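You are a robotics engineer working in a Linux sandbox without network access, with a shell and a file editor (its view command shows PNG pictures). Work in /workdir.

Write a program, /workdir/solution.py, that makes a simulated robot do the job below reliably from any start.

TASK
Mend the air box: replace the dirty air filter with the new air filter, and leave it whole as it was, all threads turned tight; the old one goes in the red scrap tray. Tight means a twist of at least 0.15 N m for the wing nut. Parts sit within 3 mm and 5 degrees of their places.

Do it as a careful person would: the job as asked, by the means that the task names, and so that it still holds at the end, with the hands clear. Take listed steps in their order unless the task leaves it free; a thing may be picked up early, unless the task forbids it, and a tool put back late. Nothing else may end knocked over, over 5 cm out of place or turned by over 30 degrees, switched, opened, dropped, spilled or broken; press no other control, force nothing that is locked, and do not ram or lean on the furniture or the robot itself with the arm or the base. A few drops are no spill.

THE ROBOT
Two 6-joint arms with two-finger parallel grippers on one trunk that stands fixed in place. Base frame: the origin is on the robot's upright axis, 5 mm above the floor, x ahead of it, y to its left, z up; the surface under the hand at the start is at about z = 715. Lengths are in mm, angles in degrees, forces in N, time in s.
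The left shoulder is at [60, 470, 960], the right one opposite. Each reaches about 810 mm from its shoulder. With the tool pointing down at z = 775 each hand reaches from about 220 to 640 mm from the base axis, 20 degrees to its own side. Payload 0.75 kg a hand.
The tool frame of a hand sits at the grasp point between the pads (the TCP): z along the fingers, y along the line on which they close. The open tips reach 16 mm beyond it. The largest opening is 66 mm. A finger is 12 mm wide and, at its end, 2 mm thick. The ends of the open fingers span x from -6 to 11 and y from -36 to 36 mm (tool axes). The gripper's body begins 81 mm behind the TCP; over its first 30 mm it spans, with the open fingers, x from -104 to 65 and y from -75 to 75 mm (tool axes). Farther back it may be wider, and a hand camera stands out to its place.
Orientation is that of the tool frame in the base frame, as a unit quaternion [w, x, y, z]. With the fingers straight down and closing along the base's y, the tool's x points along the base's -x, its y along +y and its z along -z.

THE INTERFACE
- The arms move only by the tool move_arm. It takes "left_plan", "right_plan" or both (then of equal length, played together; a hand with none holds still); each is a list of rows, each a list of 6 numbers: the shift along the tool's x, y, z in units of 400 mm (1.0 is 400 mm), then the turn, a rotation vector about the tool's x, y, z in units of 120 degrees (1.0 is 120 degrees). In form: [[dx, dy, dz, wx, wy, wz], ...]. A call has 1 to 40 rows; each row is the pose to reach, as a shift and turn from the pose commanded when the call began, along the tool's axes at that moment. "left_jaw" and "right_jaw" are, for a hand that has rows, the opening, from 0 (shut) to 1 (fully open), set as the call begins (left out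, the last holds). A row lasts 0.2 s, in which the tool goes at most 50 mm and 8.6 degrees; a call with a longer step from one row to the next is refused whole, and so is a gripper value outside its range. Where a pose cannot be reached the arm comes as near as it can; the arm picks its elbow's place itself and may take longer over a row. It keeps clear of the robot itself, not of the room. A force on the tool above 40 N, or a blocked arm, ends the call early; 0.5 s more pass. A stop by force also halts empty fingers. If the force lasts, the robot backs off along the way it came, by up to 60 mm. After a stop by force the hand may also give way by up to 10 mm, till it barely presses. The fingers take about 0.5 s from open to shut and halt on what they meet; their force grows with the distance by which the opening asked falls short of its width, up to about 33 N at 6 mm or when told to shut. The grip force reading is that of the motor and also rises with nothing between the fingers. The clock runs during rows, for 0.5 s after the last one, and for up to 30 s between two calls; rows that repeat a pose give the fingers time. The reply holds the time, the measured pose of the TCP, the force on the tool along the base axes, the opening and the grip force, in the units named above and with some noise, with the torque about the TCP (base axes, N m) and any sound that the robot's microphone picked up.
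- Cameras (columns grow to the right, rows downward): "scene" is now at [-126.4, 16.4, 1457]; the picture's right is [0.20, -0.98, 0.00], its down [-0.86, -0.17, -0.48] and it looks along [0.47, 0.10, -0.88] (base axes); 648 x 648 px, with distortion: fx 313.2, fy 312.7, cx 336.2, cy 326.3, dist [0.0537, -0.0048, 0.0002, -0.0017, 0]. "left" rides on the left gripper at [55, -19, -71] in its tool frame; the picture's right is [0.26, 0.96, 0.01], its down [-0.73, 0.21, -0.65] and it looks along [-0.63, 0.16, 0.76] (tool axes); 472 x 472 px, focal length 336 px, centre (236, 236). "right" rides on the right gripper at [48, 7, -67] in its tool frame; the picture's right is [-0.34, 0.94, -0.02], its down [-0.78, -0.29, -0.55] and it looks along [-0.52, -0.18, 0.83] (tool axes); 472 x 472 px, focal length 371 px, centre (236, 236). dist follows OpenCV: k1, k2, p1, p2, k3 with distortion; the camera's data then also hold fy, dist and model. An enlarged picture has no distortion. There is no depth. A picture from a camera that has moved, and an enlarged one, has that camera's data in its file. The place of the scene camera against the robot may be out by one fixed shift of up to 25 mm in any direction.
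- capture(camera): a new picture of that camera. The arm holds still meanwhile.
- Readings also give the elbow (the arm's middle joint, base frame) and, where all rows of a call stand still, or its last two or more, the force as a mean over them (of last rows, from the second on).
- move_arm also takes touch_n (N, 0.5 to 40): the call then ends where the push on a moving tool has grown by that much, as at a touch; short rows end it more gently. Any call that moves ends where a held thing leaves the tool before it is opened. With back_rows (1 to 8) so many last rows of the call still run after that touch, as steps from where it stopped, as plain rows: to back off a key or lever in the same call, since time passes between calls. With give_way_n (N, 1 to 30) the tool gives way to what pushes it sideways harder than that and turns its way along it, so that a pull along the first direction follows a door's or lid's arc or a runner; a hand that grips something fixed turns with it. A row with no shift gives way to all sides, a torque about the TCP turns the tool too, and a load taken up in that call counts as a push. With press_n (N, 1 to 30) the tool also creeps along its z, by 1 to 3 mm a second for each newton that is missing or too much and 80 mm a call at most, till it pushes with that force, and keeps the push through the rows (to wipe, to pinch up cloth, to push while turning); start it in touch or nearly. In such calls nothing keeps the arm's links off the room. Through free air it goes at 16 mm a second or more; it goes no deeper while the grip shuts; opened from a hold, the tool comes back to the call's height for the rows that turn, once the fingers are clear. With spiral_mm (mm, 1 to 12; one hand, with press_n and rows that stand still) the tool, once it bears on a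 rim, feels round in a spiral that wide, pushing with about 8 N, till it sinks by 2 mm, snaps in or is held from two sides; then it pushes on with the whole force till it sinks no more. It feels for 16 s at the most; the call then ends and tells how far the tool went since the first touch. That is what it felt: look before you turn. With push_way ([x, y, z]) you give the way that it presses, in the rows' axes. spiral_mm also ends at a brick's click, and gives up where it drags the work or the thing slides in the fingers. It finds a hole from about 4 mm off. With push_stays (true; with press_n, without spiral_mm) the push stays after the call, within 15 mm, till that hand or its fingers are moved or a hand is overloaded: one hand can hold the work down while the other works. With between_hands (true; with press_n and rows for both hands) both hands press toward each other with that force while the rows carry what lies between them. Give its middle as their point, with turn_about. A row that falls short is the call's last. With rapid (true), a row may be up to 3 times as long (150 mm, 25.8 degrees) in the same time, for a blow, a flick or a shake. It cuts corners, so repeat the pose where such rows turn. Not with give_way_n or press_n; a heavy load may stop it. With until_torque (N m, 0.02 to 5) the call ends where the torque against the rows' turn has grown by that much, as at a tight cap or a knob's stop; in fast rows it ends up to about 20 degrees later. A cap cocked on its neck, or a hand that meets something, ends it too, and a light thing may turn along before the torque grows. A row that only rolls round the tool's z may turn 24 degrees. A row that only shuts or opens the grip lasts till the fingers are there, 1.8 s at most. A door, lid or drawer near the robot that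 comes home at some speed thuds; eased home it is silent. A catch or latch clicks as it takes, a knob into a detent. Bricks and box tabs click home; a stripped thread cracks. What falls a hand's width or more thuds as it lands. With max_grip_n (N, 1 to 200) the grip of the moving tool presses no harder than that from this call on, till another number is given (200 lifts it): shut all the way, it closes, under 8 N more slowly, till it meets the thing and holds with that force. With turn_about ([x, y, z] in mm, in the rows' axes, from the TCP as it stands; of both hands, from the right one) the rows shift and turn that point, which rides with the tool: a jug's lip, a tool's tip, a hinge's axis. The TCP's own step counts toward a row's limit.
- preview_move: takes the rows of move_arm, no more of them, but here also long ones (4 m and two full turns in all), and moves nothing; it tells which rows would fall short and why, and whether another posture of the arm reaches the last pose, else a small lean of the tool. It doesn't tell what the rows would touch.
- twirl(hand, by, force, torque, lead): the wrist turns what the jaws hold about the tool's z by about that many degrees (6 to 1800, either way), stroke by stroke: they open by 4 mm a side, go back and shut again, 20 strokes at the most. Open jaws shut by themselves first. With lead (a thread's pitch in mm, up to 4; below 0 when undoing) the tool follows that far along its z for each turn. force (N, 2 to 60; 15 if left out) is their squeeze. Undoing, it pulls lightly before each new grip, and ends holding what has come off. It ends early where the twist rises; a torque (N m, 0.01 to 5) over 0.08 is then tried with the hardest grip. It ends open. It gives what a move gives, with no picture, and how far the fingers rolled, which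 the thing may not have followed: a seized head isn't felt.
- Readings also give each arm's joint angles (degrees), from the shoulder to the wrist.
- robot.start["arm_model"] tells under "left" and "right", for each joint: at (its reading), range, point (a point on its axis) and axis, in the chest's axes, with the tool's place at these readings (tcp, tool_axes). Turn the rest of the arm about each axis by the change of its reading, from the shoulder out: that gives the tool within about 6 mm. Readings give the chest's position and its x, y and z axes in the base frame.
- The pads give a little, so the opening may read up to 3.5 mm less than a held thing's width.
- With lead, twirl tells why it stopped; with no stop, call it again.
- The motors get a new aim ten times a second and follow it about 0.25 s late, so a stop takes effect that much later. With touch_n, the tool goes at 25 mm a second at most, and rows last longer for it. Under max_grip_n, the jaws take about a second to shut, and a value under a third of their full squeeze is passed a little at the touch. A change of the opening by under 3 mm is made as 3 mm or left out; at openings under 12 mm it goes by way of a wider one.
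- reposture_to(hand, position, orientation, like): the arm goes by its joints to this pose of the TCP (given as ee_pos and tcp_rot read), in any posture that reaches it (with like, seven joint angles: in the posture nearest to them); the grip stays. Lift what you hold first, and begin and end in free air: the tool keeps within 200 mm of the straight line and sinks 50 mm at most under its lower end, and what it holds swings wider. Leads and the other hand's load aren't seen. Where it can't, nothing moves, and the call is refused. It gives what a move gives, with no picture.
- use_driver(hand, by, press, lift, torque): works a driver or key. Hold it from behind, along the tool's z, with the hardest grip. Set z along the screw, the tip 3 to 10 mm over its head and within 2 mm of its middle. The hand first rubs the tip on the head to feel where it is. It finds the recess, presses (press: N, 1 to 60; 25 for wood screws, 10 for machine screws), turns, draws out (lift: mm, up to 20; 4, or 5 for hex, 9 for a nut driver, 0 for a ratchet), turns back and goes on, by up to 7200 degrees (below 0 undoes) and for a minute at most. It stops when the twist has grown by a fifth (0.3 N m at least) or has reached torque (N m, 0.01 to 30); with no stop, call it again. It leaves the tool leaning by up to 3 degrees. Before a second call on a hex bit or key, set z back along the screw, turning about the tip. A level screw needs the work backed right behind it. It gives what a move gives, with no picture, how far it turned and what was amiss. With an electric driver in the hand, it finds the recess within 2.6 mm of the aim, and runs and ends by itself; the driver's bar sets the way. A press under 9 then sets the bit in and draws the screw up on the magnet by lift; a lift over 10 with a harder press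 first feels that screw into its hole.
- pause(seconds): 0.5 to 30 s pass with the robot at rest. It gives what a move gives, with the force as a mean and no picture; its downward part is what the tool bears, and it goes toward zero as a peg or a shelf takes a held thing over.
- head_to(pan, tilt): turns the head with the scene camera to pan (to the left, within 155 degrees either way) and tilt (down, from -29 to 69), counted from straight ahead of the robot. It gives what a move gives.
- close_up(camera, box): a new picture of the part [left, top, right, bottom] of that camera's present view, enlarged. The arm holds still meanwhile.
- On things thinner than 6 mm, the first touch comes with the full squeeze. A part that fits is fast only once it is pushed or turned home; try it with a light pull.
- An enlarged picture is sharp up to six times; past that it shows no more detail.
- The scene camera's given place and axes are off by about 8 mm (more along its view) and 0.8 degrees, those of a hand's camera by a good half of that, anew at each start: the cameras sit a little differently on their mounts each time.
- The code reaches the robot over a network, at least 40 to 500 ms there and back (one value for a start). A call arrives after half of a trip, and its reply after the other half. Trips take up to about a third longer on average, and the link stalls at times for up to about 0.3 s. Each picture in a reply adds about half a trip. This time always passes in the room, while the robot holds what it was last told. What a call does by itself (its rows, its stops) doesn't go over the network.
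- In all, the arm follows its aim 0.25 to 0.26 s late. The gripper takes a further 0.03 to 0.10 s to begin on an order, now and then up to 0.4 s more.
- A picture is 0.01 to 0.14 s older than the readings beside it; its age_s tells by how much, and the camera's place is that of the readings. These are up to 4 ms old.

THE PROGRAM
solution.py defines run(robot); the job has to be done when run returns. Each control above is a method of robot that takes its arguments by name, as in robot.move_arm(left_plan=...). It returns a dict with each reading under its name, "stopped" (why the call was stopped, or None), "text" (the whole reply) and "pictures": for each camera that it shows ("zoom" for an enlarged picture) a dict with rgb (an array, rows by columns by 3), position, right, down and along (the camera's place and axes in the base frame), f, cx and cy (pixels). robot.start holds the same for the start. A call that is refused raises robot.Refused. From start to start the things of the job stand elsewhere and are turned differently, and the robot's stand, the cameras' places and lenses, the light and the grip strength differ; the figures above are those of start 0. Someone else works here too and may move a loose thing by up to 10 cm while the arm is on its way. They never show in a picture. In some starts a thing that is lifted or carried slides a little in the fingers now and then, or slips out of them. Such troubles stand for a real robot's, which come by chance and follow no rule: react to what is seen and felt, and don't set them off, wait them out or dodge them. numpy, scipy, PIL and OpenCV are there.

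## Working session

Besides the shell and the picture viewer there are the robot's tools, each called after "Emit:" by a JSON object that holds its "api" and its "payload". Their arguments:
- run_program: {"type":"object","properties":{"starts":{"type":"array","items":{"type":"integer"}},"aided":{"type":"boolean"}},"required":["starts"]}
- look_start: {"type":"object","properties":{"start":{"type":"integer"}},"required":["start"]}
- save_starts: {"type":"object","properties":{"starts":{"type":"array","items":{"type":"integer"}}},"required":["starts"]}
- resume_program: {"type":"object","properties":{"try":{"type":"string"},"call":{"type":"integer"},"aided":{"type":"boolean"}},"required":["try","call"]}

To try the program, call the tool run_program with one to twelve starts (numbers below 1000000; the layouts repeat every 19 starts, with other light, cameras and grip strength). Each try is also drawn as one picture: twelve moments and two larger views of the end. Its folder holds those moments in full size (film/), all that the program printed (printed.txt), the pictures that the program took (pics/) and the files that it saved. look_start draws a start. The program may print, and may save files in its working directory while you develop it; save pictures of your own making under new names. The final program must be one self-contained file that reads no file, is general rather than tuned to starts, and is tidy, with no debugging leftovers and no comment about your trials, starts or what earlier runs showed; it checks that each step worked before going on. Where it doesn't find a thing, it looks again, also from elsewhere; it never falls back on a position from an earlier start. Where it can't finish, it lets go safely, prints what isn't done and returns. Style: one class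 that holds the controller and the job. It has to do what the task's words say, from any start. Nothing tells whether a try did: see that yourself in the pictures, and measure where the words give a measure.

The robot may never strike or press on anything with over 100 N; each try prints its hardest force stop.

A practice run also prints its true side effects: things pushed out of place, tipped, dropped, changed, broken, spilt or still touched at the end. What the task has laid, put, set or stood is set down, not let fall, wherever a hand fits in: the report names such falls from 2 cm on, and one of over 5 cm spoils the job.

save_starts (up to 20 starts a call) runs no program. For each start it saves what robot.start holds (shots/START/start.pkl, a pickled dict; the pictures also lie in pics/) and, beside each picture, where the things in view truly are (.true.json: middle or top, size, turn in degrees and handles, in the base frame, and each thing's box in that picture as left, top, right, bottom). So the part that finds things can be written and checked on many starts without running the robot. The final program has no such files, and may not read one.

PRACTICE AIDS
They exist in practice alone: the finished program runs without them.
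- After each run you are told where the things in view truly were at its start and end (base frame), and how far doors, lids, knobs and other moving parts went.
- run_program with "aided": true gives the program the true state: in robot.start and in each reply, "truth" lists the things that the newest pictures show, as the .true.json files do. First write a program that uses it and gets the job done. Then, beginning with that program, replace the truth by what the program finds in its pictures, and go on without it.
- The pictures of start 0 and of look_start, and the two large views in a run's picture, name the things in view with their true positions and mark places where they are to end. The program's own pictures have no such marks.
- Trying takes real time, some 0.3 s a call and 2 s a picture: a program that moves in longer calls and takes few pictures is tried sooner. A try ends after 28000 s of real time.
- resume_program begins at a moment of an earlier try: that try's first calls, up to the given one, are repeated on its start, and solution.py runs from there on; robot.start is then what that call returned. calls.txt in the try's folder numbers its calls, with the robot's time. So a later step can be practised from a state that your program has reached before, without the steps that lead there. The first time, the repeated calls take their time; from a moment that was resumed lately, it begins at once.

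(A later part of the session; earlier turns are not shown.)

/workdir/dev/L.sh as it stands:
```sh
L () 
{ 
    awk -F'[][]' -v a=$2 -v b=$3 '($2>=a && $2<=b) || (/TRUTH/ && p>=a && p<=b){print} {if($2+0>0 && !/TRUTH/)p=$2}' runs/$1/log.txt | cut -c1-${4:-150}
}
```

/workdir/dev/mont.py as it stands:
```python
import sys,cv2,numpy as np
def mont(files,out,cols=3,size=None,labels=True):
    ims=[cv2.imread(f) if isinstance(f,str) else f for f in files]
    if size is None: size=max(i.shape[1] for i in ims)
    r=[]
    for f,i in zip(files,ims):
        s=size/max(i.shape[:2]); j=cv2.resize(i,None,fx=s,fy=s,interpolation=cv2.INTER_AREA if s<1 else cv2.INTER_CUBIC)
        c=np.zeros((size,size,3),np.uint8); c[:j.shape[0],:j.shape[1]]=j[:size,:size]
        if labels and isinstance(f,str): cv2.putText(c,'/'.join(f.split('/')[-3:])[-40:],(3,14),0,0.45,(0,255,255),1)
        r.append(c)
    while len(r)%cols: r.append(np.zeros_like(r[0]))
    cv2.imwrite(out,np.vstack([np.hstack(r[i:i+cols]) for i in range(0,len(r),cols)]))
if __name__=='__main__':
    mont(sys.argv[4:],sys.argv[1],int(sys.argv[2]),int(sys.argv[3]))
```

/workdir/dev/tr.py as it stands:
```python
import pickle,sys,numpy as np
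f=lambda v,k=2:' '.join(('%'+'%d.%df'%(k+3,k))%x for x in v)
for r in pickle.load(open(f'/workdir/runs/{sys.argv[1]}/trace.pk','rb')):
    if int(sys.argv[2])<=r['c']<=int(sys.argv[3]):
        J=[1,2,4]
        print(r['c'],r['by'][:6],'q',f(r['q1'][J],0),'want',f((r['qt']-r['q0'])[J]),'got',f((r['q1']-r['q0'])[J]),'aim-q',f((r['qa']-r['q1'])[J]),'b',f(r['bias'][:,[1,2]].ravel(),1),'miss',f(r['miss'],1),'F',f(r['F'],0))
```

View /tmp/a.png

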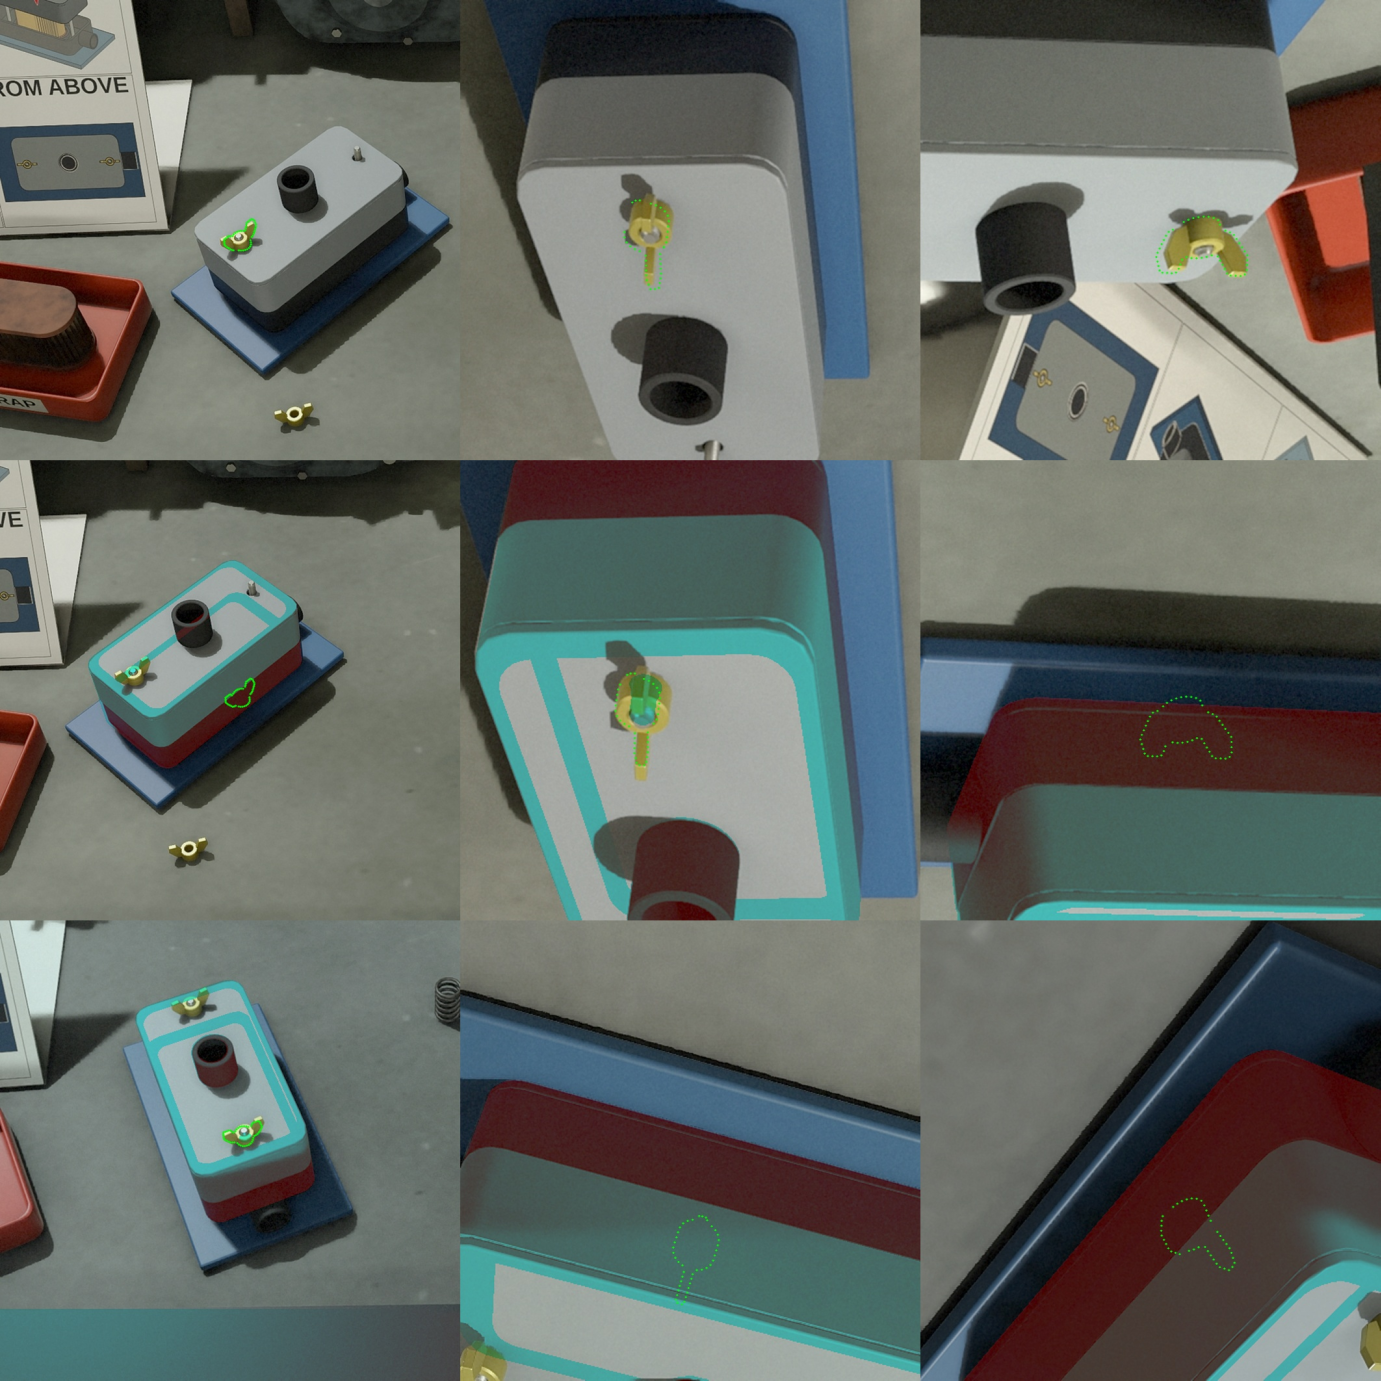

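```bash
cd /workdir && . dev/L.sh; L 029_start13 0 75 200 | grep -v '#.*\(spot\|calibrate\)' | tail -22; echo ...; L 029_start13 1025 1100 200 | grep -v TRUTH; python3 dev/tr.py 029_start13 1030 1055
```

```text
[31]   working_place [453.7 53.3 727.4 138.2 0] [403.7 103.3 727.4 138.2 0] [None, array([360., -10., 135.]), array([550., 160., 150.]), array([320., 520., 105.]), array([290., 210., 180.])]
[31] slide_box left t 52.9
[34]   #8 sight_airbox l q 0.95 [453.8 53.3 727.2 138.2 0.1] chg [0.1 0 -0.2 -0.1 -0.1 0] 
[34] close_in air box left t 61.0
[36]   #9 sight_airbox l q 0.93 [453.5 53.9 727 138.4 0.8] chg [-0.1 0.3 -0.1 0.4 0.6 0.2] 
[38]   #10 sight_airbox l q 0.89 [455.8 52.5 727 138.3 0.2] chg [0.4 0 0 -0.1 -0.2 0] 
[55]   #11 sight_airbox l q 0.90 [405 102.8 727.6 139.7 0.5] chg [-0.2 0.2 0.6 -0.4 -0.3 1.4] 
[55]   working_place [404 104.1 727.3 139.7 0] [404 104.1 727.3 139.7 0] [None, array([350., -20., 120.]), array([550., 160., 150.]), array([320., 520., 105.]), array([280., 200.,  90.])]
[55] persist first wing nut table left t 101.1
[55] transfer first wing nut table left t 101.1
[55]   route first wing nut left lean 0 [320 520 727.3 105 0] table
[55] unscrew first wing nut left t 101.1
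[57]   #12 sight_airbox l q 0.95 [404.2 103.9 727.1 139.7 0] chg [0.2 -0.2 -0.2 0 0 0] 
[57]   #13 sight_firstnut l q 0.91 [355.5 145.5 805.9 139.9 0] chg [0.2 0.2 -7.2 0 0 1.7] 
[60]   #14 sight_airbox l q 0.96 [404.2 103 726.8 139.3 0.6] chg [0.1 -0.9 -0.4 0.3 0.6 -0.5] 
[60]   #15 sight_firstnut l q 0.97 [356.8 143.9 807.2 139.4 0.1] chg [-0.3 -0.2 -6.3 0 0 -0.5] 
[68]   #16 sight_firstnut l q 0.95 [354.3 142.7 807 139.7 0] chg [-2.5 -1.2 -0.2 0 -0.1 0.3] 
[70]   #17 sight_firstnut l q 0.97 [356.7 143.3 806.8 139.3 0] chg [2.4 0.6 -0.1 0 0 -0.4] 
[70]   centre_camera [5.6 -3.9 -3.6] [-1 0.6 0.1]
[70] wrench first wing nut 1 8 left t 125.2
[72]   #18 sight_firstnut l q 0.90 [355.7 143 807.2 139 0.1] chg [-1 -0.3 0.4 0 0.1 -0.3] 
[74]   grip 11.7 32.9 [351.7 144.3 826.1]
...
[1028]   #284 registered_ s q 0.94 [396.8 107.1 729.3 139 0.2] chg [-2.4 1.7 1.9 0.1 0.2 0.4] 
[1029]   #285 registered_ s q 0.87 [397.8 107.1 728.4 138.8 0] chg [-0.3 -0.3 0.9 0 0 -0.2] 
[1030]   #286 registered_ l q 0.92 [396.7 112.4 714.8 138.5 1.7] chg [-1.8 5.2 -12.6 1.3 1.1 -0.4] 
[1031]   #287 registered_ l q 0.92 [401.4 101.4 722.3 138.7 0.3] chg [2.9 -5.8 -5.1 -0.1 0.2 -0.1] 
[1032]   #288 registered_ r q 0.89 [398.5 107.4 727.9 138.9 0.1] chg [0 0.1 0.5 0 -0.1 0.1] 
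[1033]   #289 registered_ r q 0.82 [399 110.6 725.9 139.4 0.3] chg [0.5 3.4 -1.6 0.3 0 0.6] 
[1036]   #290 seek_secondnu slr q 0.71 [447.2 65.3 807.6 95.7 2.2] chg [0.1 2.2 -5.8 2.2 0.2 -22.1] 
[1036]   find box [-0.3 -0.5 -5.8 -43.1 2.2] true [0.2 0.2 -5.9 -45 0]
[1036] persist left t 1679.8
[1036] slide_box left t 1679.8
[1039]   #291 sight_airbox l q 0.91 [399 103.8 727.7 138.4 0.8] chg [0.5 -3.5 0.2 -0.8 0.3 -0.5] 
[1039] close_in air box left t 1695.5
[1041]   #292 sight_airbox l q 0.95 [398.4 107.4 726.8 138.4 0.8] chg [-1.7 1.2 -0.6 0.4 0.6 0] 
[1045]   #293 sight_airbox l q 0.91 [400.5 106.1 727 138.4 0.2] chg [0.3 -0.1 0.2 0 -0.2 0] 
[1056]   TEXT stopped in row 5 (left hand): the force on the tool passed its limit at 40 N (the readings are from after the stop); the commanded pose is now the measured one ['stopped in row 5 (left h
[1056] !! slide_box InterruptedError('the arm was stopped: stopped in row 5 (left hand): the force on the tool passed its limit at 40 N (the readings are from after the stop); the commanded pose is no
[1056] PRINT Starting over, as the arm was stopped: stopped in row 5 (left hand): the force on the tool passed its limit at 40 N (the readings are from after the stop); the commanded pose is now the m
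[1059] slide_box left t 1731.3
[1061]   #294 sight_airbox l q 0.39 [392.6 104.7 729.3 139.6 1.3] chg [-7.5 -1.5 2.3 -0.2 -1.3 1.2] 
[1061]   #295 sight_airbox l q 0.90 [449.4 55.6 728.5 139.2 0.6] chg [49.4 -50.5 1.4 -0.2 -0.6 0.8] 
[1061] close_in air box left t 1735.3
[1064]   #296 sight_airbox l q 0.94 [445 57.3 726.9 139.6 0.8] chg [-2.3 1.1 -0.5 0.2 0.8 0.4] 
[1069]   #297 sight_airbox l q 0.90 [447.6 55.9 726.9 139.6 0.2] chg [0.1 -0.6 0.1 0 -0.2 0] 
[1080]   TEXT stopped in row 20 (left hand): the force on the tool passed its limit at 40 N (the readings are from after the stop); the commanded pose is now the measured one ['stopped in row 20 (left
[1080] !! slide_box InterruptedError('the arm was stopped: stopped in row 20 (left hand): the force on the tool passed its limit at 40 N (the readings are from after the stop); the commanded pose is n
[1080] PRINT Starting over, as the arm was stopped: stopped in row 20 (left hand): the force on the tool passed its limit at 40 N (the readings are from after the stop); the commanded pose is now the 
[1083] slide_box left t 1776.4
[1085]   #298 sight_airbox l q 0.37 [439.1 53 728.9 141.1 0.7] chg [-8 -2.8 2 -0.7 -0.3 1.5] 
[1085]   #299 sight_airbox l q 0.89 [497.1 7 728.2 140.5 0.8] chg [50 -48.8 1.3 -0.2 -0.7 0.9] 
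[1085] close_in air box left t 1780.4
[1088]   #300 sight_airbox l q 0.94 [491.6 7.9 726.6 140.7 1] chg [-2.9 0.1 -0.3 0.1 1 0.2] 
[1090]   #301 sight_airbox l q 0.92 [494.1 7.2 726.7 140.7 0.1] chg [-0.5 -0.5 -0.1 0.1 0 0] 
[1098]   lower 3.3 xy [1.1 0.2] [13.5, -15.3, 12.6]
[1099]   settle poor [0.5 3.2 -10.9 -0.6 0.1 0]
1037 use q   5  91  85 want 34.69 -30.23 -0.03 got 35.75 -29.74 -0.15 aim-q  0.06 -1.00  0.24 b  0.7  0.3  1.2  0.2 miss -0.2  0.3 -9.6 F  -8  10  -5
1038 travel q  25  84  72 want 18.75 -7.10 -13.06 got 19.94 -6.83 -12.80 aim-q -0.20 -0.78 -0.25 b  0.7  0.3  1.2  0.2 miss -2.0  2.6 -10.9 F -10  10   0
1040 travel q  33  75  74 want  6.50 -10.17  1.50 got  7.59 -9.66  1.26 aim-q -0.13 -1.02  0.36 b  0.7  0.3  1.2  0.2 miss -1.5  2.6 -12.0 F -12  12  -1
1042 settle q  36  77  69 want  2.13  1.85 -4.56 got  3.32  1.93 -4.23 aim-q -0.25  0.12 -0.33 b  0.7  0.3  1.2  0.2 miss -2.7  2.6 -10.7 F   4  -2   5
1043 settle q  35  77  69 want -1.19 -0.08 -0.34 got -0.64  0.06 -0.39 aim-q -2.72 -0.67 -0.10 b  0.6  0.3  0.9  0.1 miss -1.0  1.2 -5.5 F   5  -6  -5
1044 settle q  35  77  69 want -0.55 -0.14  0.05 got -0.16 -0.04 -0.09 aim-q -2.81 -0.70  0.11 b  0.3  0.2  0.8  0.1 miss -0.0  1.0 -3.9 F   1   0  -7
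1046 settle q  36  77  68 want  0.17  0.70 -1.38 got  0.88  0.76 -1.17 aim-q -0.23  0.05 -0.31 b  0.2  0.2  0.7  0.1 miss -1.4  2.0 -6.4 F   2   0   5
1047 settle q  35  77  67 want -0.71 -0.06 -0.21 got -0.68  0.01 -0.41 aim-q -2.74 -0.72  0.01 b  0.0  0.1  0.4  0.1 miss -0.0 -0.4 -0.5 F   2  -1  -7
1048 lower q  36  78  67 want  0.36  0.23 -0.48 got  0.68  0.50 -0.71 aim-q -0.12 -0.20  0.13 b  0.0  0.1  0.4  0.0 miss -1.2  0.7 -4.1 F   0  -1   4
1049 lower q  37  78  66 want  0.03 -0.02 -0.37 got  0.46 -0.06 -0.57 aim-q -0.22 -0.27  0.11 b  0.0  0.1  0.4  0.0 miss -0.0 -0.1 -3.5 F   0  -1   4
1050 lower q  37  78  66 want  0.10  0.38 -0.67 got  0.49  0.34 -0.47 aim-q -0.19  0.12 -0.30 b  0.0  0.1  0.4  0.0 miss -0.9  0.9 -3.2 F   2  -2   5
1051 lower q  37  78  65 want -0.15  0.19 -0.58 got -0.11  0.18 -0.44 aim-q -2.79  0.08 -0.24 b  0.0  0.1  0.4  0.0 miss -0.7  0.1 -0.3 F  12 -14  -4
1052 lower q  38  79  65 want  0.37  0.24 -0.78 got  0.83  0.15 -0.57 aim-q -0.26  0.16 -0.31 b  0.0  0.1  0.4  0.0 miss -1.0  0.8 -3.6 F   0  -2   4
1053 lower q  38  79  64 want -0.07  0.29 -0.80 got -0.18  0.44 -0.95 aim-q -2.64 -0.08  0.05 b  0.0  0.1  0.4  0.0 miss  0.2  0.3  0.3 F  12 -14  -4
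1055 slide_ q  53  50  79 want 15.81 -30.11 14.36 got 15.56 -29.32 14.90 aim-q  0.38 -1.48 -0.45 b  0.0  0.1  0.4  0.0 miss -4.3  2.8 -1.5 F -26  28   8
```

```bash
cd /workdir && . dev/L.sh; L 029_start18 425 500 200 | grep -v 'registered'; python3 dev/tr.py 029_start18 436 447
```

```text
[429]   route new filter left lean 14 [462.5 167.8 730 137.7 0] box
[430] close_in new filter 66 left t 591.7
[432]   #88 sight_newfilte l q 0.96 [398.6 -167.8 715.8 116.4 1.6] chg [-1.1 3 -1 1.6 0.3 -0.1] 
[434]   #89 sight_newfilte l q 0.91 [397.9 -172.6 716.2 115.7 1.7] chg [-1.3 -1.8 -0.9 -1.5 0.8 -0.7] 
[435]   TEXT None ["left hand out of reach, approached as far as the arm can: row 8 (row 8: the arm can't take that pose from this posture; short by 4.0 mm and 3.0 degrees)"]
[436]   TEXT None ['left hand out of reach, approached as far as the arm can: row 2 (row 2: joint 2 at its end (1 is at the shoulder); short by 9.0 mm and 3.0 degrees)']
[437]   TEXT None ['left hand out of reach, approached as far as the arm can: row 1 (row 1: joint 2 at its end (1 is at the shoulder); short by 26.0 mm and 6.0 degrees)']
[438]   TEXT None ['left hand out of reach, approached as far as the arm can: row 1 (row 1: joint 2 at its end (1 is at the shoulder); short by 26.0 mm and 6.0 degrees)']
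[439]   TEXT None ['left hand out of reach, approached as far as the arm can: row 1 (row 1: joint 2 at its end (1 is at the shoulder); short by 24.0 mm and 6.0 degrees)']
[440]   TEXT None ['left hand out of reach, approached as far as the arm can: row 1 (row 1: joint 2 at its end (1 is at the shoulder); short by 26.0 mm and 6.0 degrees)']
[441]   TEXT None ['left hand out of reach, approached as far as the arm can: row 1 (row 1: joint 2 at its end (1 is at the shoulder); short by 26.0 mm and 6.0 degrees)']
[442]   TEXT None ['left hand out of reach, approached as far as the arm can: row 1 (row 1: joint 2 at its end (1 is at the shoulder); short by 26.0 mm and 7.0 degrees)']
[442]   settle poor [-66.5 5.9 24.4 -2.2 28.2 -0.9]
[443]   TEXT None ['left hand out of reach, approached as far as the arm can: row 1 (row 1: joint 2 at its end (1 is at the shoulder); short by 24.0 mm and 7.0 degrees)']
[444]   TEXT None ['left hand out of reach, approached as far as the arm can: row 1 (row 1: joint 2 at its end (1 is at the shoulder); short by 13.0 mm and 6.0 degrees)']
[445]   TEXT None ['left hand out of reach, approached as far as the arm can: row 1 (row 1: joint 2 at its end (1 is at the shoulder); short by 12.0 mm and 6.0 degrees)']
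[445]   lower 61.1 xy [17.3 -27] [-11.8, 22.9, 1.7]
[445] !! transfer InterruptedError('the fingers met something at the new filter') 
      TRUTH [('black air box', [463.0, 166.0, 762.0], -42.0, 0), ('new air filter', [401.0, -171.0, 744.0], 116.0, 0), ('grey air box cover', [372.0, 29.0, 749.0], -60.0, 0), ('wing nut', [312.0, 248.
[445] PRINT Starting over, as the fingers met something at the new filter.
[446]   TEXT None ['left hand out of reach, approached as far as the arm can: row 1 (row 1: joint 2 at its end (1 is at the shoulder); short by 12.0 mm and 6.0 degrees)']
[448] transfer new filter box left t 612.5
[458]   route new filter left lean 14 [462.5 167.8 730 137.6 0] box
[459] close_in new filter 66 left t 627.9
[464]   #96 sight_newfilte l q 0.96 [400.9 -167.7 715.8 116.3 1.8] chg [1.8 2.7 -0.3 1.5 -1 0.6] 
[468]   #97 sight_newfilte l q 0.97 [397.7 -172.6 716 115.7 1.7] chg [-1.1 -1.8 -0.6 -1.5 0.9 -0.6] 
[476]   settle poor [-1.9 -2 0.9 0.2 0 -0.1]
[478]   TEXT None ['left hand out of reach, approached as far as the arm can: row 4 (row 4: joint 2 at its end (1 is at the shoulder); short by 4.0 mm and 3.0 degrees)']
[479]   lower 6.4 xy [3.6 -0.2] [-6.8, 13.5, 9.3]
[479] !! transfer InterruptedError('the fingers met something at the new filter') 
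      TRUTH [('black air box', [463.0, 166.0, 762.0], -42.0, 0), ('new air filter', [407.0, -170.0, 744.0], 114.0, 0), ('grey air box cover', [372.0, 29.0, 749.0], -60.0, 0), ('wing nut', [312.0, 248.
[479] PRINT Starting over, as the fingers met something at the new filter.
[480]   TEXT None ['left hand out of reach, approached as far as the arm can: row 4 (row 4: joint 2 at its end (1 is at the shoulder); short by 10.0 mm and 8.0 degrees)']
[482]   TEXT None ['left hand out of reach, approached as far as the arm can: row 1 (row 1: joint 2 at its end (1 is at the shoulder); short by 5.0 mm and 6.0 degrees)']
[482] transfer new filter box left t 660.8
[483]   TEXT None ['left hand out of reach, approached as far as the arm can: row 1 (row 1: joint 2 at its end (1 is at the shoulder); short by 36.0 mm and 1.0 degrees)']
[484]   TEXT None ['left hand out of reach, approached as far as the arm can: row 1 (row 1: joint 2 at its end (1 is at the shoulder); short by 35.0 mm and 1.0 degrees)']
[494]   route new filter left lean 14 [462.5 167.8 730 137.7 0] box
[495] close_in new filter 66 left t 675.0
[497]   #104 sight_newfilte l q 0.10 [429.2 -197.8 718.6 109.5 0.4] chg [30.1 -27.5 2.7 -0.1 -0.4 -6.2] 
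[497]   #105 sight_newfilte l q 0.48 [460.6 -99.1 707.4 118.4 2.9] chg [61.5 71.2 -8.6 1.1 -2.7 2.8] 
[497] !! transfer InterruptedError('the new filter is not where it was') 
      TRUTH [('black air box', [463.0, 166.0, 762.0], -42.0, 0), ('new air filter', [492.0, -107.0, 740.0], 119.0, 90), ('grey air box cover', [379.0, 38.0, 749.0], -53.0, 0), ('wing nut', [312.0, 248
[497] PRINT Starting over, as the new filter is not where it was.
[500] find new filter left t 683.1
436 settle q  70  28  34 want  1.17 11.85 -30.92 got  6.82 -30.13 32.83 aim-q -5.54 42.03 -63.81 b  0.4 -0.0  0.4  0.0 miss 21.7 -37.6 55.4 F -13  23   3
437 settle q  70  28  34 want -5.65 41.98 -63.75 got -0.05  0.09 -0.06 aim-q -5.76 42.21 -64.03 b  0.3  0.1  0.1  0.3 miss 22.2 -37.3 55.5 F -12  22   4
438 settle q  70  28  35 want -5.60 41.89 -63.69 got -0.04  0.05  0.35 aim-q -6.00 42.44 -64.65 b  0.1  0.2 -0.1  0.6 miss 21.8 -36.5 54.7 F  -7  14   2
439 settle q  70  27  36 want -5.56 41.85 -64.04 got  0.16 -1.11  1.24 aim-q -6.43 43.82 -66.16 b  0.0  0.3 -0.4  0.8 miss 22.0 -36.5 58.0 F -11  23   4
440 settle q  70  27  36 want -5.72 42.96 -65.29 got  0.01  0.00 -0.01 aim-q -6.71 44.09 -66.42 b -0.1  0.4 -0.7  1.1 miss 22.0 -36.5 57.9 F   1   1   2
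441 settle q  70  27  36 want -5.73 42.96 -65.28 got -0.03  0.09  0.15 aim-q -6.95 44.27 -66.84 b -0.2  0.6 -1.0  1.4 miss 21.6 -36.1 57.3 F  -9  17   3
442 settle q  70  27  36 want -5.70 42.87 -65.43 got  0.00  0.00  0.00 aim-q -7.22 44.54 -67.11 b -0.3  0.7 -1.2  1.6 miss 21.6 -36.1 57.3 F  -9  17   2
443 lower q  70  27  36 want -11.91 43.78 -60.13 got  0.00  0.00  0.00 aim-q -15.36 45.72 -59.57 b -0.5  0.8 -1.5  1.9 miss 18.0 -28.3  5.0 F  -9  18   2
444 lower q  70  27  37 want -11.22 43.47 -60.51 got -0.04  0.07  0.45 aim-q -14.64 45.34 -60.40 b -0.5  0.8 -1.5  1.9 miss 17.5 -27.2  8.8 F  -9  18   2
445 lower q  70  27  37 want -10.49 43.08 -61.33 got -0.00 -0.61  0.89 aim-q -13.95 45.63 -61.65 b -0.5  0.8 -1.5  1.9 miss 17.3 -27.0 16.2 F -12  23   2
```

```bash
cd /workdir && . dev/L.sh; L 029_start22 385 560 170 | grep -v 'registered\|TEXT\|wfit\|watch' | head -60; cat dev/off.py; cat dev/ed.py
```

```text
[389]   #73 seek_dirtyfil slr q 0.88 [304 385.5 718.1 87.8 0.4] chg [-6.6 2.2 -0.6 0.4 0.2 1.4] 
[389]   find tray [20.9 246 -7.9 64.2 0.4] true [24.2 243.9 -9 63 0]
[389] persist new filter box left t 585.2
[389] transfer new filter box left t 585.2
[395]   route new filter left lean 14 [383.2 151.7 726 23.6 0] box
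[396] close_in new filter 66 left t 604.0
[399]   #80 sight_newfilte l q 0.98 [422.3 -177.9 709.3 98.5 0.1] chg [-4.9 -1.4 -2.2 0.1 0.1 1.4] 
[402]   #81 sight_newfilte l q 0.97 [418.6 -180.9 708.1 98.3 0.3] chg [-3.8 -2.7 -1.3 -0.1 -0.3 -0.2] 
[410]   settle poor [70.5 -31.9 17.5 -9.6 -19.7 -0.5]
[413]   lower 73.5 xy [16.9 -24.7] [-8.5, 14.1, 2.7]
[413] !! transfer InterruptedError('the fingers met something at the new filter') 
      TRUTH [('black air box', [384.0, 149.0, 758.0], -157.0, 0), ('new air filter', [423.0, -179.0, 741.0], -83.0, 0), ('grey air box cover', [573.0, 188.0, 746.0], -91.
[413] PRINT Starting over, as the fingers met something at the new filter.
[416] transfer new filter box left t 630.9
[427]   route new filter left lean 14 [383.2 151.7 726 23.6 0] box
[428] close_in new filter 66 left t 651.2
[432]   #88 sight_newfilte l q 0.95 [422.3 -177.1 709.3 98.7 0.8] chg [4.2 3.6 1.2 0.7 -0.2 0.4] 
[435]   #89 sight_newfilte l q 0.98 [418.4 -181.7 708.4 98.4 0.7] chg [-3.5 -3.1 -1.2 -0.7 0.1 -0.3] 
[443]   settle poor [38.3 4.2 7.4 -14.1 -25.8 -0.5]
[446]   lower 36.7 xy [-13.5 -16.4] [-13.4, 25.7, 3.4]
[446] !! transfer InterruptedError('the fingers met something at the new filter') 
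      TRUTH [('black air box', [384.0, 149.0, 758.0], -157.0, 0), ('new air filter', [413.0, -183.0, 741.0], -79.0, 0), ('grey air box cover', [573.0, 188.0, 746.0], -91.
[446] PRINT Starting over, as the fingers met something at the new filter.
[449] transfer new filter box left t 682.7
[460]   route new filter left lean 14 [383.2 151.7 726 23.6 0] box
[461] close_in new filter 66 left t 703.0
[463]   #96 sight_newfilte l q 0.98 [412.5 -181.5 709.1 103.2 0.2] chg [-6 -0.7 0.8 -0.1 -0.1 4.8] 
[469]   #97 sight_newfilte l q 0.31 [420.3 -184.2 709.2 106.5 1.3] chg [8 -2.9 0.2 1 -0.7 3.3] 
[469]   #98 sight_newfilte l q 0.98 [425.1 -184.2 708.3 93.4 0.5] chg [12.8 -2.9 -0.6 0.5 -0.2 -9.8] 
[510]   settle poor [128.9 47.4 80.9 -18.8 52.1 153.1]
[520]   lower 112.7 xy [-3.5 -11.6] [-0.5, -0.3, -7.2]
[520] !! transfer InterruptedError('the fingers met something at the new filter') 
      TRUTH [('black air box', [384.0, 149.0, 758.0], -157.0, 0), ('new air filter', [427.0, -197.0, 741.0], -80.0, 0), ('grey air box cover', [573.0, 188.0, 746.0], -91.
[520] PRINT Starting over, as the fingers met something at the new filter.
[523] transfer new filter box left t 815.4
[534]   route new filter right lean 0 [350 -20 712 15 0] table
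[535] close_in new filter 66 right t 840.3
[537]   #105 sight_newfilte r q 0.87 [424.3 -195.1 710.9 104.4 1.9] chg [-0.4 -10.2 2.6 0 1.9 11] 
[539]   #106 sight_newfilte r q 0.95 [427.5 -195 711.4 104.5 1.6] chg [-0.8 -0.3 0.5 -0.5 1.6 0.1] 
[548]   grip 46.1 33.2 [427.9 -190.3 760.3]
[549] set_down new filter table right t 863.3
[552]   #107 sight_hold_newfilte r q 0.84 [3.8 0.7 48.5 -179.7 179.7] chg [-0.6 0.7 -0.4 0.1 0.2 0.3] 
[552]   sight_hold True [3.5 0.8 0.5] tilt [0.1 0.3]
[560]   lower -0.7 xy [0.9 2.4] [0.2, 2.1, 10.8]
import pickle,sys,time,numpy as np
exec(open('/workdir/src/a_vision.py').read()+open('/workdir/src/b_job.py').read())
np.set_printoptions(precision=1,suppress=True,linewidth=200)
def v4(T): return np.r_[T[:3,3],yaw_of(T),tilt_of(T)]
def load(run,n):
    k=int(run.split('start')[1]); s=AirBoxRepair(SimpleNamespace(start=pickle.load(open(f'/workdir/shots/{k if k<38 else k%19}/start.pkl','rb'))))
    st=pickle.load(open(f'/workdir/runs/{run}/state_{n}.pk','rb'))
    for a,b in zip(s.arms,st['arms']): a.bias,a.skew,a.mount,a.shoulder=b.bias,b.skew,b.mount,b.shoulder
    for a,b in zip(s.things,st['things']): a.pose,a.where,a.spot=b.pose,b.where,b.spot
    s.table,s.tall,s.drawn=st['table'],st['tall'],st['drawn']; s.overview=SimpleNamespace(pose=shift(-126,16,1457)); return s
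def show(s,it,where):
    t=time.time()
    try: a,g,goal,kind=s.route(it,where); print(it.name,where,a.name,'lean %.0f -> %.0f'%(tilt_of(it.pose@g@DOWN),tilt_of(goal@g@DOWN)),v4(it.pose),v4(goal),kind,'%.1fs'%(time.time()-t)); return goal
    except RuntimeError as e: print(e,v4(it.pose))
if __name__=='__main__':
    s=load('018_start7',433)
    show(s,s.new,'box'); show(s,s.cover,'box'); show(s,s.nuts[0],'box')
    for run,n in (('018_start7',433),('018_start2',408)):
      s=load(run,n)
      for it,t in ((s.nuts[0],122),(s.nuts[1],122),(s.new,90)):
        p0=shift(*it.pose[:2,3],s.box.pose[2,3]) if it.where!='box' else shift(410,-220,s.box.pose[2,3])
        for yaw in (0,90,180,270):
            it.pose=p0@turn(z=yaw)@resting(it.model,turn(t)); it.where='astray'
            g=show(s,it,'box')
            if g is not None and tilt_of(g)>60: it.pose=g; print('   ',end=''); show(s,it,'box')
class Ed:
    def __init__(s,f): s.f='/workdir/src/'+f; s.s=open(s.f).read()
    def rep(s,a,b):
        assert s.s.count(a)==1,(s.s.count(a),a)
        s.s=s.s.replace(a,b)
    def cut(s,a,b,new):
        i=s.s.index(a); j=s.s.index(b,i+1); s.s=s.s[:i]+new+s.s[j:]
    def save(s): open(s.f,'w').write(s.s)
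```

```bash
cd /workdir && for d in runs/029_*; do echo $d; grep -A1 'seek_' $d/log.txt | grep 'seek_\|find' | sed -e 's/chg.*//' | awk '{printf "%s ", ($2=="find")? "=>"$3"\n" : $3":"$6}' | tr '\n' '|' | sed 's/seek_//g' ; echo; done; cat dev/vt.py; cat dev/rp.py
```

```text
runs/029_start0
dirtyfil:0.83 =>tray| newfilte:0.83 =>box| cover:0.44 cover:0.28 cover:0.29 cover:0.30 cover:0.28 cover:0.40 cover:0.45 cover:0.45 cover:0.55 cover:0.34 cover:0.15 cover:0.23 cover:0.34 =>astray| cover:0.38 cover:0.31 cover:0.28 cover:0.29 cover:0.30 cover:0.43 cover:0.59 cover:0.23 cover:0.55 cover:0.14 cover:0.26 cover:0.22 cover:0.20 =>box| firstnut:0.93 =>box| secondnu:0.50 secondnu:0.47 secondnu:0.17 secondnu:0.17 secondnu:0.23 secondnu:0.91 =>box| 
runs/029_start13
dirtyfil:0.90 =>tray| newfilte:0.82 =>box| cover:0.50 cover:0.12 cover:0.09 cover:0.16 cover:0.27 cover:0.77 =>box| firstnut:0.94 =>box| secondnu:0.71 =>box| 
runs/029_start14
dirtyfil:0.91 =>tray| newfilte:0.78 =>box| cover:0.48 cover:0.09 cover:0.12 cover:0.17 cover:0.10 cover:0.50 cover:0.55 cover:0.80 =>box| firstnut:0.39 firstnut:0.38 firstnut:0.00 firstnut:0.33 firstnut:0.28 firstnut:0.95 =>box| secondnu:0.80 =>box| 
runs/029_start16
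dirtyfil:0.81 =>tray| newfilte:0.78 =>box| cover:0.45 cover:0.15 cover:0.28 cover:0.27 cover:0.27 cover:0.48 cover:0.49 cover:0.35 cover:0.55 cover:0.24 cover:0.24 cover:0.24 cover:0.27 find:the 
runs/029_start17
dirtyfil:0.86 =>tray| newfilte:0.80 =>box| cover:0.40 cover:0.23 cover:0.22 cover:0.23 cover:0.12 cover:0.22 cover:0.32 cover:0.53 cover:0.84 =>box| firstnut:0.82 =>box| secondnu:0.97 =>box| 
runs/029_start18
dirtyfil:0.87 =>tray| newfilte:0.00 newfilte:0.68 =>astray| newfilte:0.70 =>astray| newfilte:0.32 newfilte:0.97 =>astray| newfilte:0.82 =>box| cover:0.37 cover:0.21 cover:0.13 cover:0.20 cover:0.23 cover:0.21 cover:0.60 cover:0.58 cover:0.57 cover:0.29 cover:0.25 cover:0.26 cover:0.20 =>box| firstnut:0.46 firstnut:0.67 =>astray| 
runs/029_start20
cover:0.81 =>astray| dirtyfil:0.73 =>tray| newfilte:0.75 =>box| cover:0.42 cover:0.28 cover:0.31 cover:0.30 cover:0.27 cover:0.69 =>box| firstnut:0.96 =>box| secondnu:0.97 =>box| 
runs/029_start22
dirtyfil:0.88 =>tray| newfilte:0.87 =>box| cover:0.47 cover:0.20 cover:0.12 cover:0.26 cover:0.26 cover:0.40 cover:0.45 cover:0.32 cover:0.79 =>box| firstnut:0.96 =>box| secondnu:0.38 secondnu:0.00 secondnu:0.20 secondnu:0.72 =>astray| secondnu:0.05 secondnu:0.02 secondnu:0.23 secondnu:0.16 secondnu:0.18 secondnu:0.97 =>box| secondnu:0.96 =>box| 
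import sys,pickle,json,glob,time; sys.path[:0]=['/workdir/dev','/workdir/src']
from a_vision import *
from mont import mont
np.set_printoptions(precision=2,suppress=True,linewidth=200)
def draw(pic,model,T,k=1,gamma=0.6,im=None,col=(0,255,0)):
    if im is None: im=cv2.resize((255*(pic.rgb[...,::-1]/255.)**gamma).astype(np.uint8),None,fx=k,fy=k,interpolation=cv2.INTER_CUBIC)
    P,uv,n,c=traced(pic,model,T)
    for u in (uv+.5)*k-.5:
        if abs(u).max()<5000: cv2.circle(im,tuple(np.round(u*16).astype(int)),14,col,-1,cv2.LINE_AA,4)
    return im
def load(f):
    d=pickle.load(open(f,'rb')); p=picture(d['pic']); p.rgb=d['pic']['rgb']; p.st=d['state']; return p
def truth(st,name):
    return [shift(*t['centre'][:2],t['foot_top_z'][0])@turn(z=t['yaw']) for t in (st['truth'] if isinstance(st,dict) else st) if t['name']==name]
def v6(T): return np.r_[T[:3,3],turn_of(T)]
def crop(im,u,h):
    return cv2.getRectSubPix(im,(2*h,2*h),(float(round(u[0])),float(round(u[1]))))
def fmask(p,h='left'):
    w=p.st[h+'_opening']/2
    for sg in (1,-1):
        P=[[x,sg*(w+y),z] for z,xs,ys in ((17,(-1,11),(-.5,3)),(-40,(-20,24),(-.5,30))) for x in xs for y in ys]+[[-30,sg*(w+y),-62] for y in (-.5,60)]
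        cv2.fillConvexPoly(p.clear,cv2.convexHull(project(p,apply(p.st['tool'],P)).astype(np.int32)),0)
def shot(s):
    st=pickle.load(open(f'/workdir/shots/{s}/start.pkl','rb')); d=dict(st['pictures']['scene']); j=json.load(open(f'/workdir/shots/{s}/pics/000_scene.json'))
    K=np.array([[d['f'],0,d['cx']],[0,j.get('fy',d['f']),d['cy']],[0,0,1]]); K2=K.copy(); K2[1,1]=d['f']
    d['rgb']=cv2.undistort(d['rgb'],K,np.array(j.get('dist',[0.]*5)),None,K2); p=picture(d,'scene'); p.rgb=d['rgb']; p.st=st
    t=json.load(open(f'/workdir/shots/{s}/pics/000_scene.true.json')); p.tr=t if isinstance(t,list) else t.get('things',t)
    return p
def recs(run):
    R=pickle.load(open(f'/workdir/runs/{run}/rec.pk','rb'))
    for r in R: r['run']=run
    return R
def recpic(r):
    cs=[int(l.split()[0]) for l in open(f"/workdir/runs/{r['run']}/calls.txt") if 'capture' in l or 'close_up' in l]
    fs=sorted([x for x in glob.glob(f"/workdir/runs/{r['run']}/pics/*.png") if '/000_' not in x],key=lambda x:int(x.split('/')[-1].split('_')[0]))
    f=fs[r['idx']] if 'idx' in r else fs[cs.index(r['call'])]
    rgb=cv2.imread(f)[...,::-1].copy()
    p=picture(dict(rgb=rgb,right=[1,0,0],down=[0,1,0],along=[0,0,1],position=[0,0,0],f=r['f'],cx=0,cy=0),'x'); p.rgb=rgb
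    p.pose=r['cam']; p.centre=r['c']; p.clear=np.float32(np.unpackbits(r['clear'])[:p.clear.size].reshape(p.clear.shape)); return p
_FS={}
def rpics(r,mask=True):
    if r['run'] not in _FS: _FS[r['run']]=sorted([x for x in glob.glob(f"/workdir/runs/{r['run']}/pics/*.png") if '/000_' not in x],key=lambda x:int(x.split('/')[-1].split('_')[0]))
    out=[]
    for d in r['pics']:
        rgb=cv2.imread(_FS[r['run']][d['idx']])[...,::-1].copy()
        p=picture(dict(rgb=rgb,right=[1,0,0],down=[0,1,0],along=[0,0,1],position=[0,0,0],f=d['f'],cx=0,cy=0),'x'); p.rgb=rgb
        p.pose=d['cam']; p.centre=d['c']
        if mask: p.clear=np.float32(np.unpackbits(d['clear'])[:p.clear.size].reshape(p.clear.shape))
        out.append(p)
    return out
import sys; sys.path.insert(0,'/workdir/dev')
from vt import *
cv2.setNumThreads(1)
np.set_printoptions(precision=1)
B2=[(prism(109.8,59.1,1,1.3,10.3),BLUE,0),(prism(82.2,43,12.3,10.3,40),None,1)]
W2=[(prism(82.2,43,12.3,10.3,40),DARK,1.2)]
I2=[(prism(78.6,39.4,9,40,40),DARK,1.5)]
def stud(b): return [(np.vstack([prism(3,3,3,b,10),prism(2,2,2,11,11)]),CONTRAST,8),(prism(3.5,3.5,3.5,b-2,b-.5),None,8)]
ST=[p for x in (-64,64) for p in placed(stud(-18),shift(x,0,80))]
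def camof(r):
    c=r['pics'][0]['cam'][:3,3]; return 's' if c[2]>1300 else 'l' if c[1]>0 else 'r'
def rel(r,name,h):
    tr=r['truth']; b=[t for t in tr if t['name']=='black air box']; c=[t for t in tr if name in t['name']]
    if not b or not c: return None
    y=yaw_of(r['box'])+wrap(b[0]['yaw']-yaw_of(r['box']),180)
    return apply(turn(z=-y),np.subtract(c[0]['centre'],b[0]['centre']))+[0,0,45.6]
flat=[.01]*3
for run in ['027_start%s'%k for k in sys.argv[1:]]:
    R=recs(run); reg={}; out={}; cnt={}
    for i,r in enumerate(R):
        c=camof(r)
        if r['tag'].startswith('registered') and camof(R[i-1])==c and R[i-1]['tag'].startswith('registered'):
            reg[c]=dict(r=r,box=R[i+1]['box'] if i+1<len(R) else r['box'],n=i)
        if r['tag'] in ('watch_cover','watch_newfilte') and r['q']>.55:
            g=reg[c]; key=(r['tag'][6:9],g['n'],c); cnt[key]=cnt.get(key,0)+1
            if not 2<=cnt[key]<=6: continue
            cover=r['tag']=='watch_cover'; h=33 if cover else 27.8
            true=rel(r,'cover' if cover else 'new air',h)
            if true is None: continue
            occ=placed(FILTER,shift(z=14),False) if cover else []
            bare=B2+W2+I2+ST+occ
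            if 'pic' not in g:
                g['pic']=rpics(g['r'])[0]; g['T']=fit([g['pic']],bare,g['r']['T'],[8,8,8,1,1,6],(5,3,3))[0]
                g['A']=fit([g['pic']],ST,g['T'],[1,1,*flat,.5],(5,3,3))[0]
            to=g['box']@inv(g['r']['T'])   # reference picture frame -> watch frame
            wb=R[i-1]; around=rpics(wb)[0]
            mid=apply(r['T'],[0,0,h]); res=[]
            def err(box):
                e=apply(inv(box),mid)-true; ray=apply(inv(box),mid)-apply(inv(box),around.pose[:3,3]); return (e-ray*e[2]/ray[2])[:2]
            res.append(err(wb['T'])); res.append(err(to@g['T'])); res.append(err(to@g['A']))
            now=fit([around],bare,to@g['T'],[4,4,*flat,3])[0]
            res.append(err(now))
            out.setdefault(key,[]).append(res)
    print(run)
    for k,v in out.items():
        v=np.array(v); print('  ',*k,len(v),*[np.median(v[:,j],0) for j in range(v.shape[1])])
```

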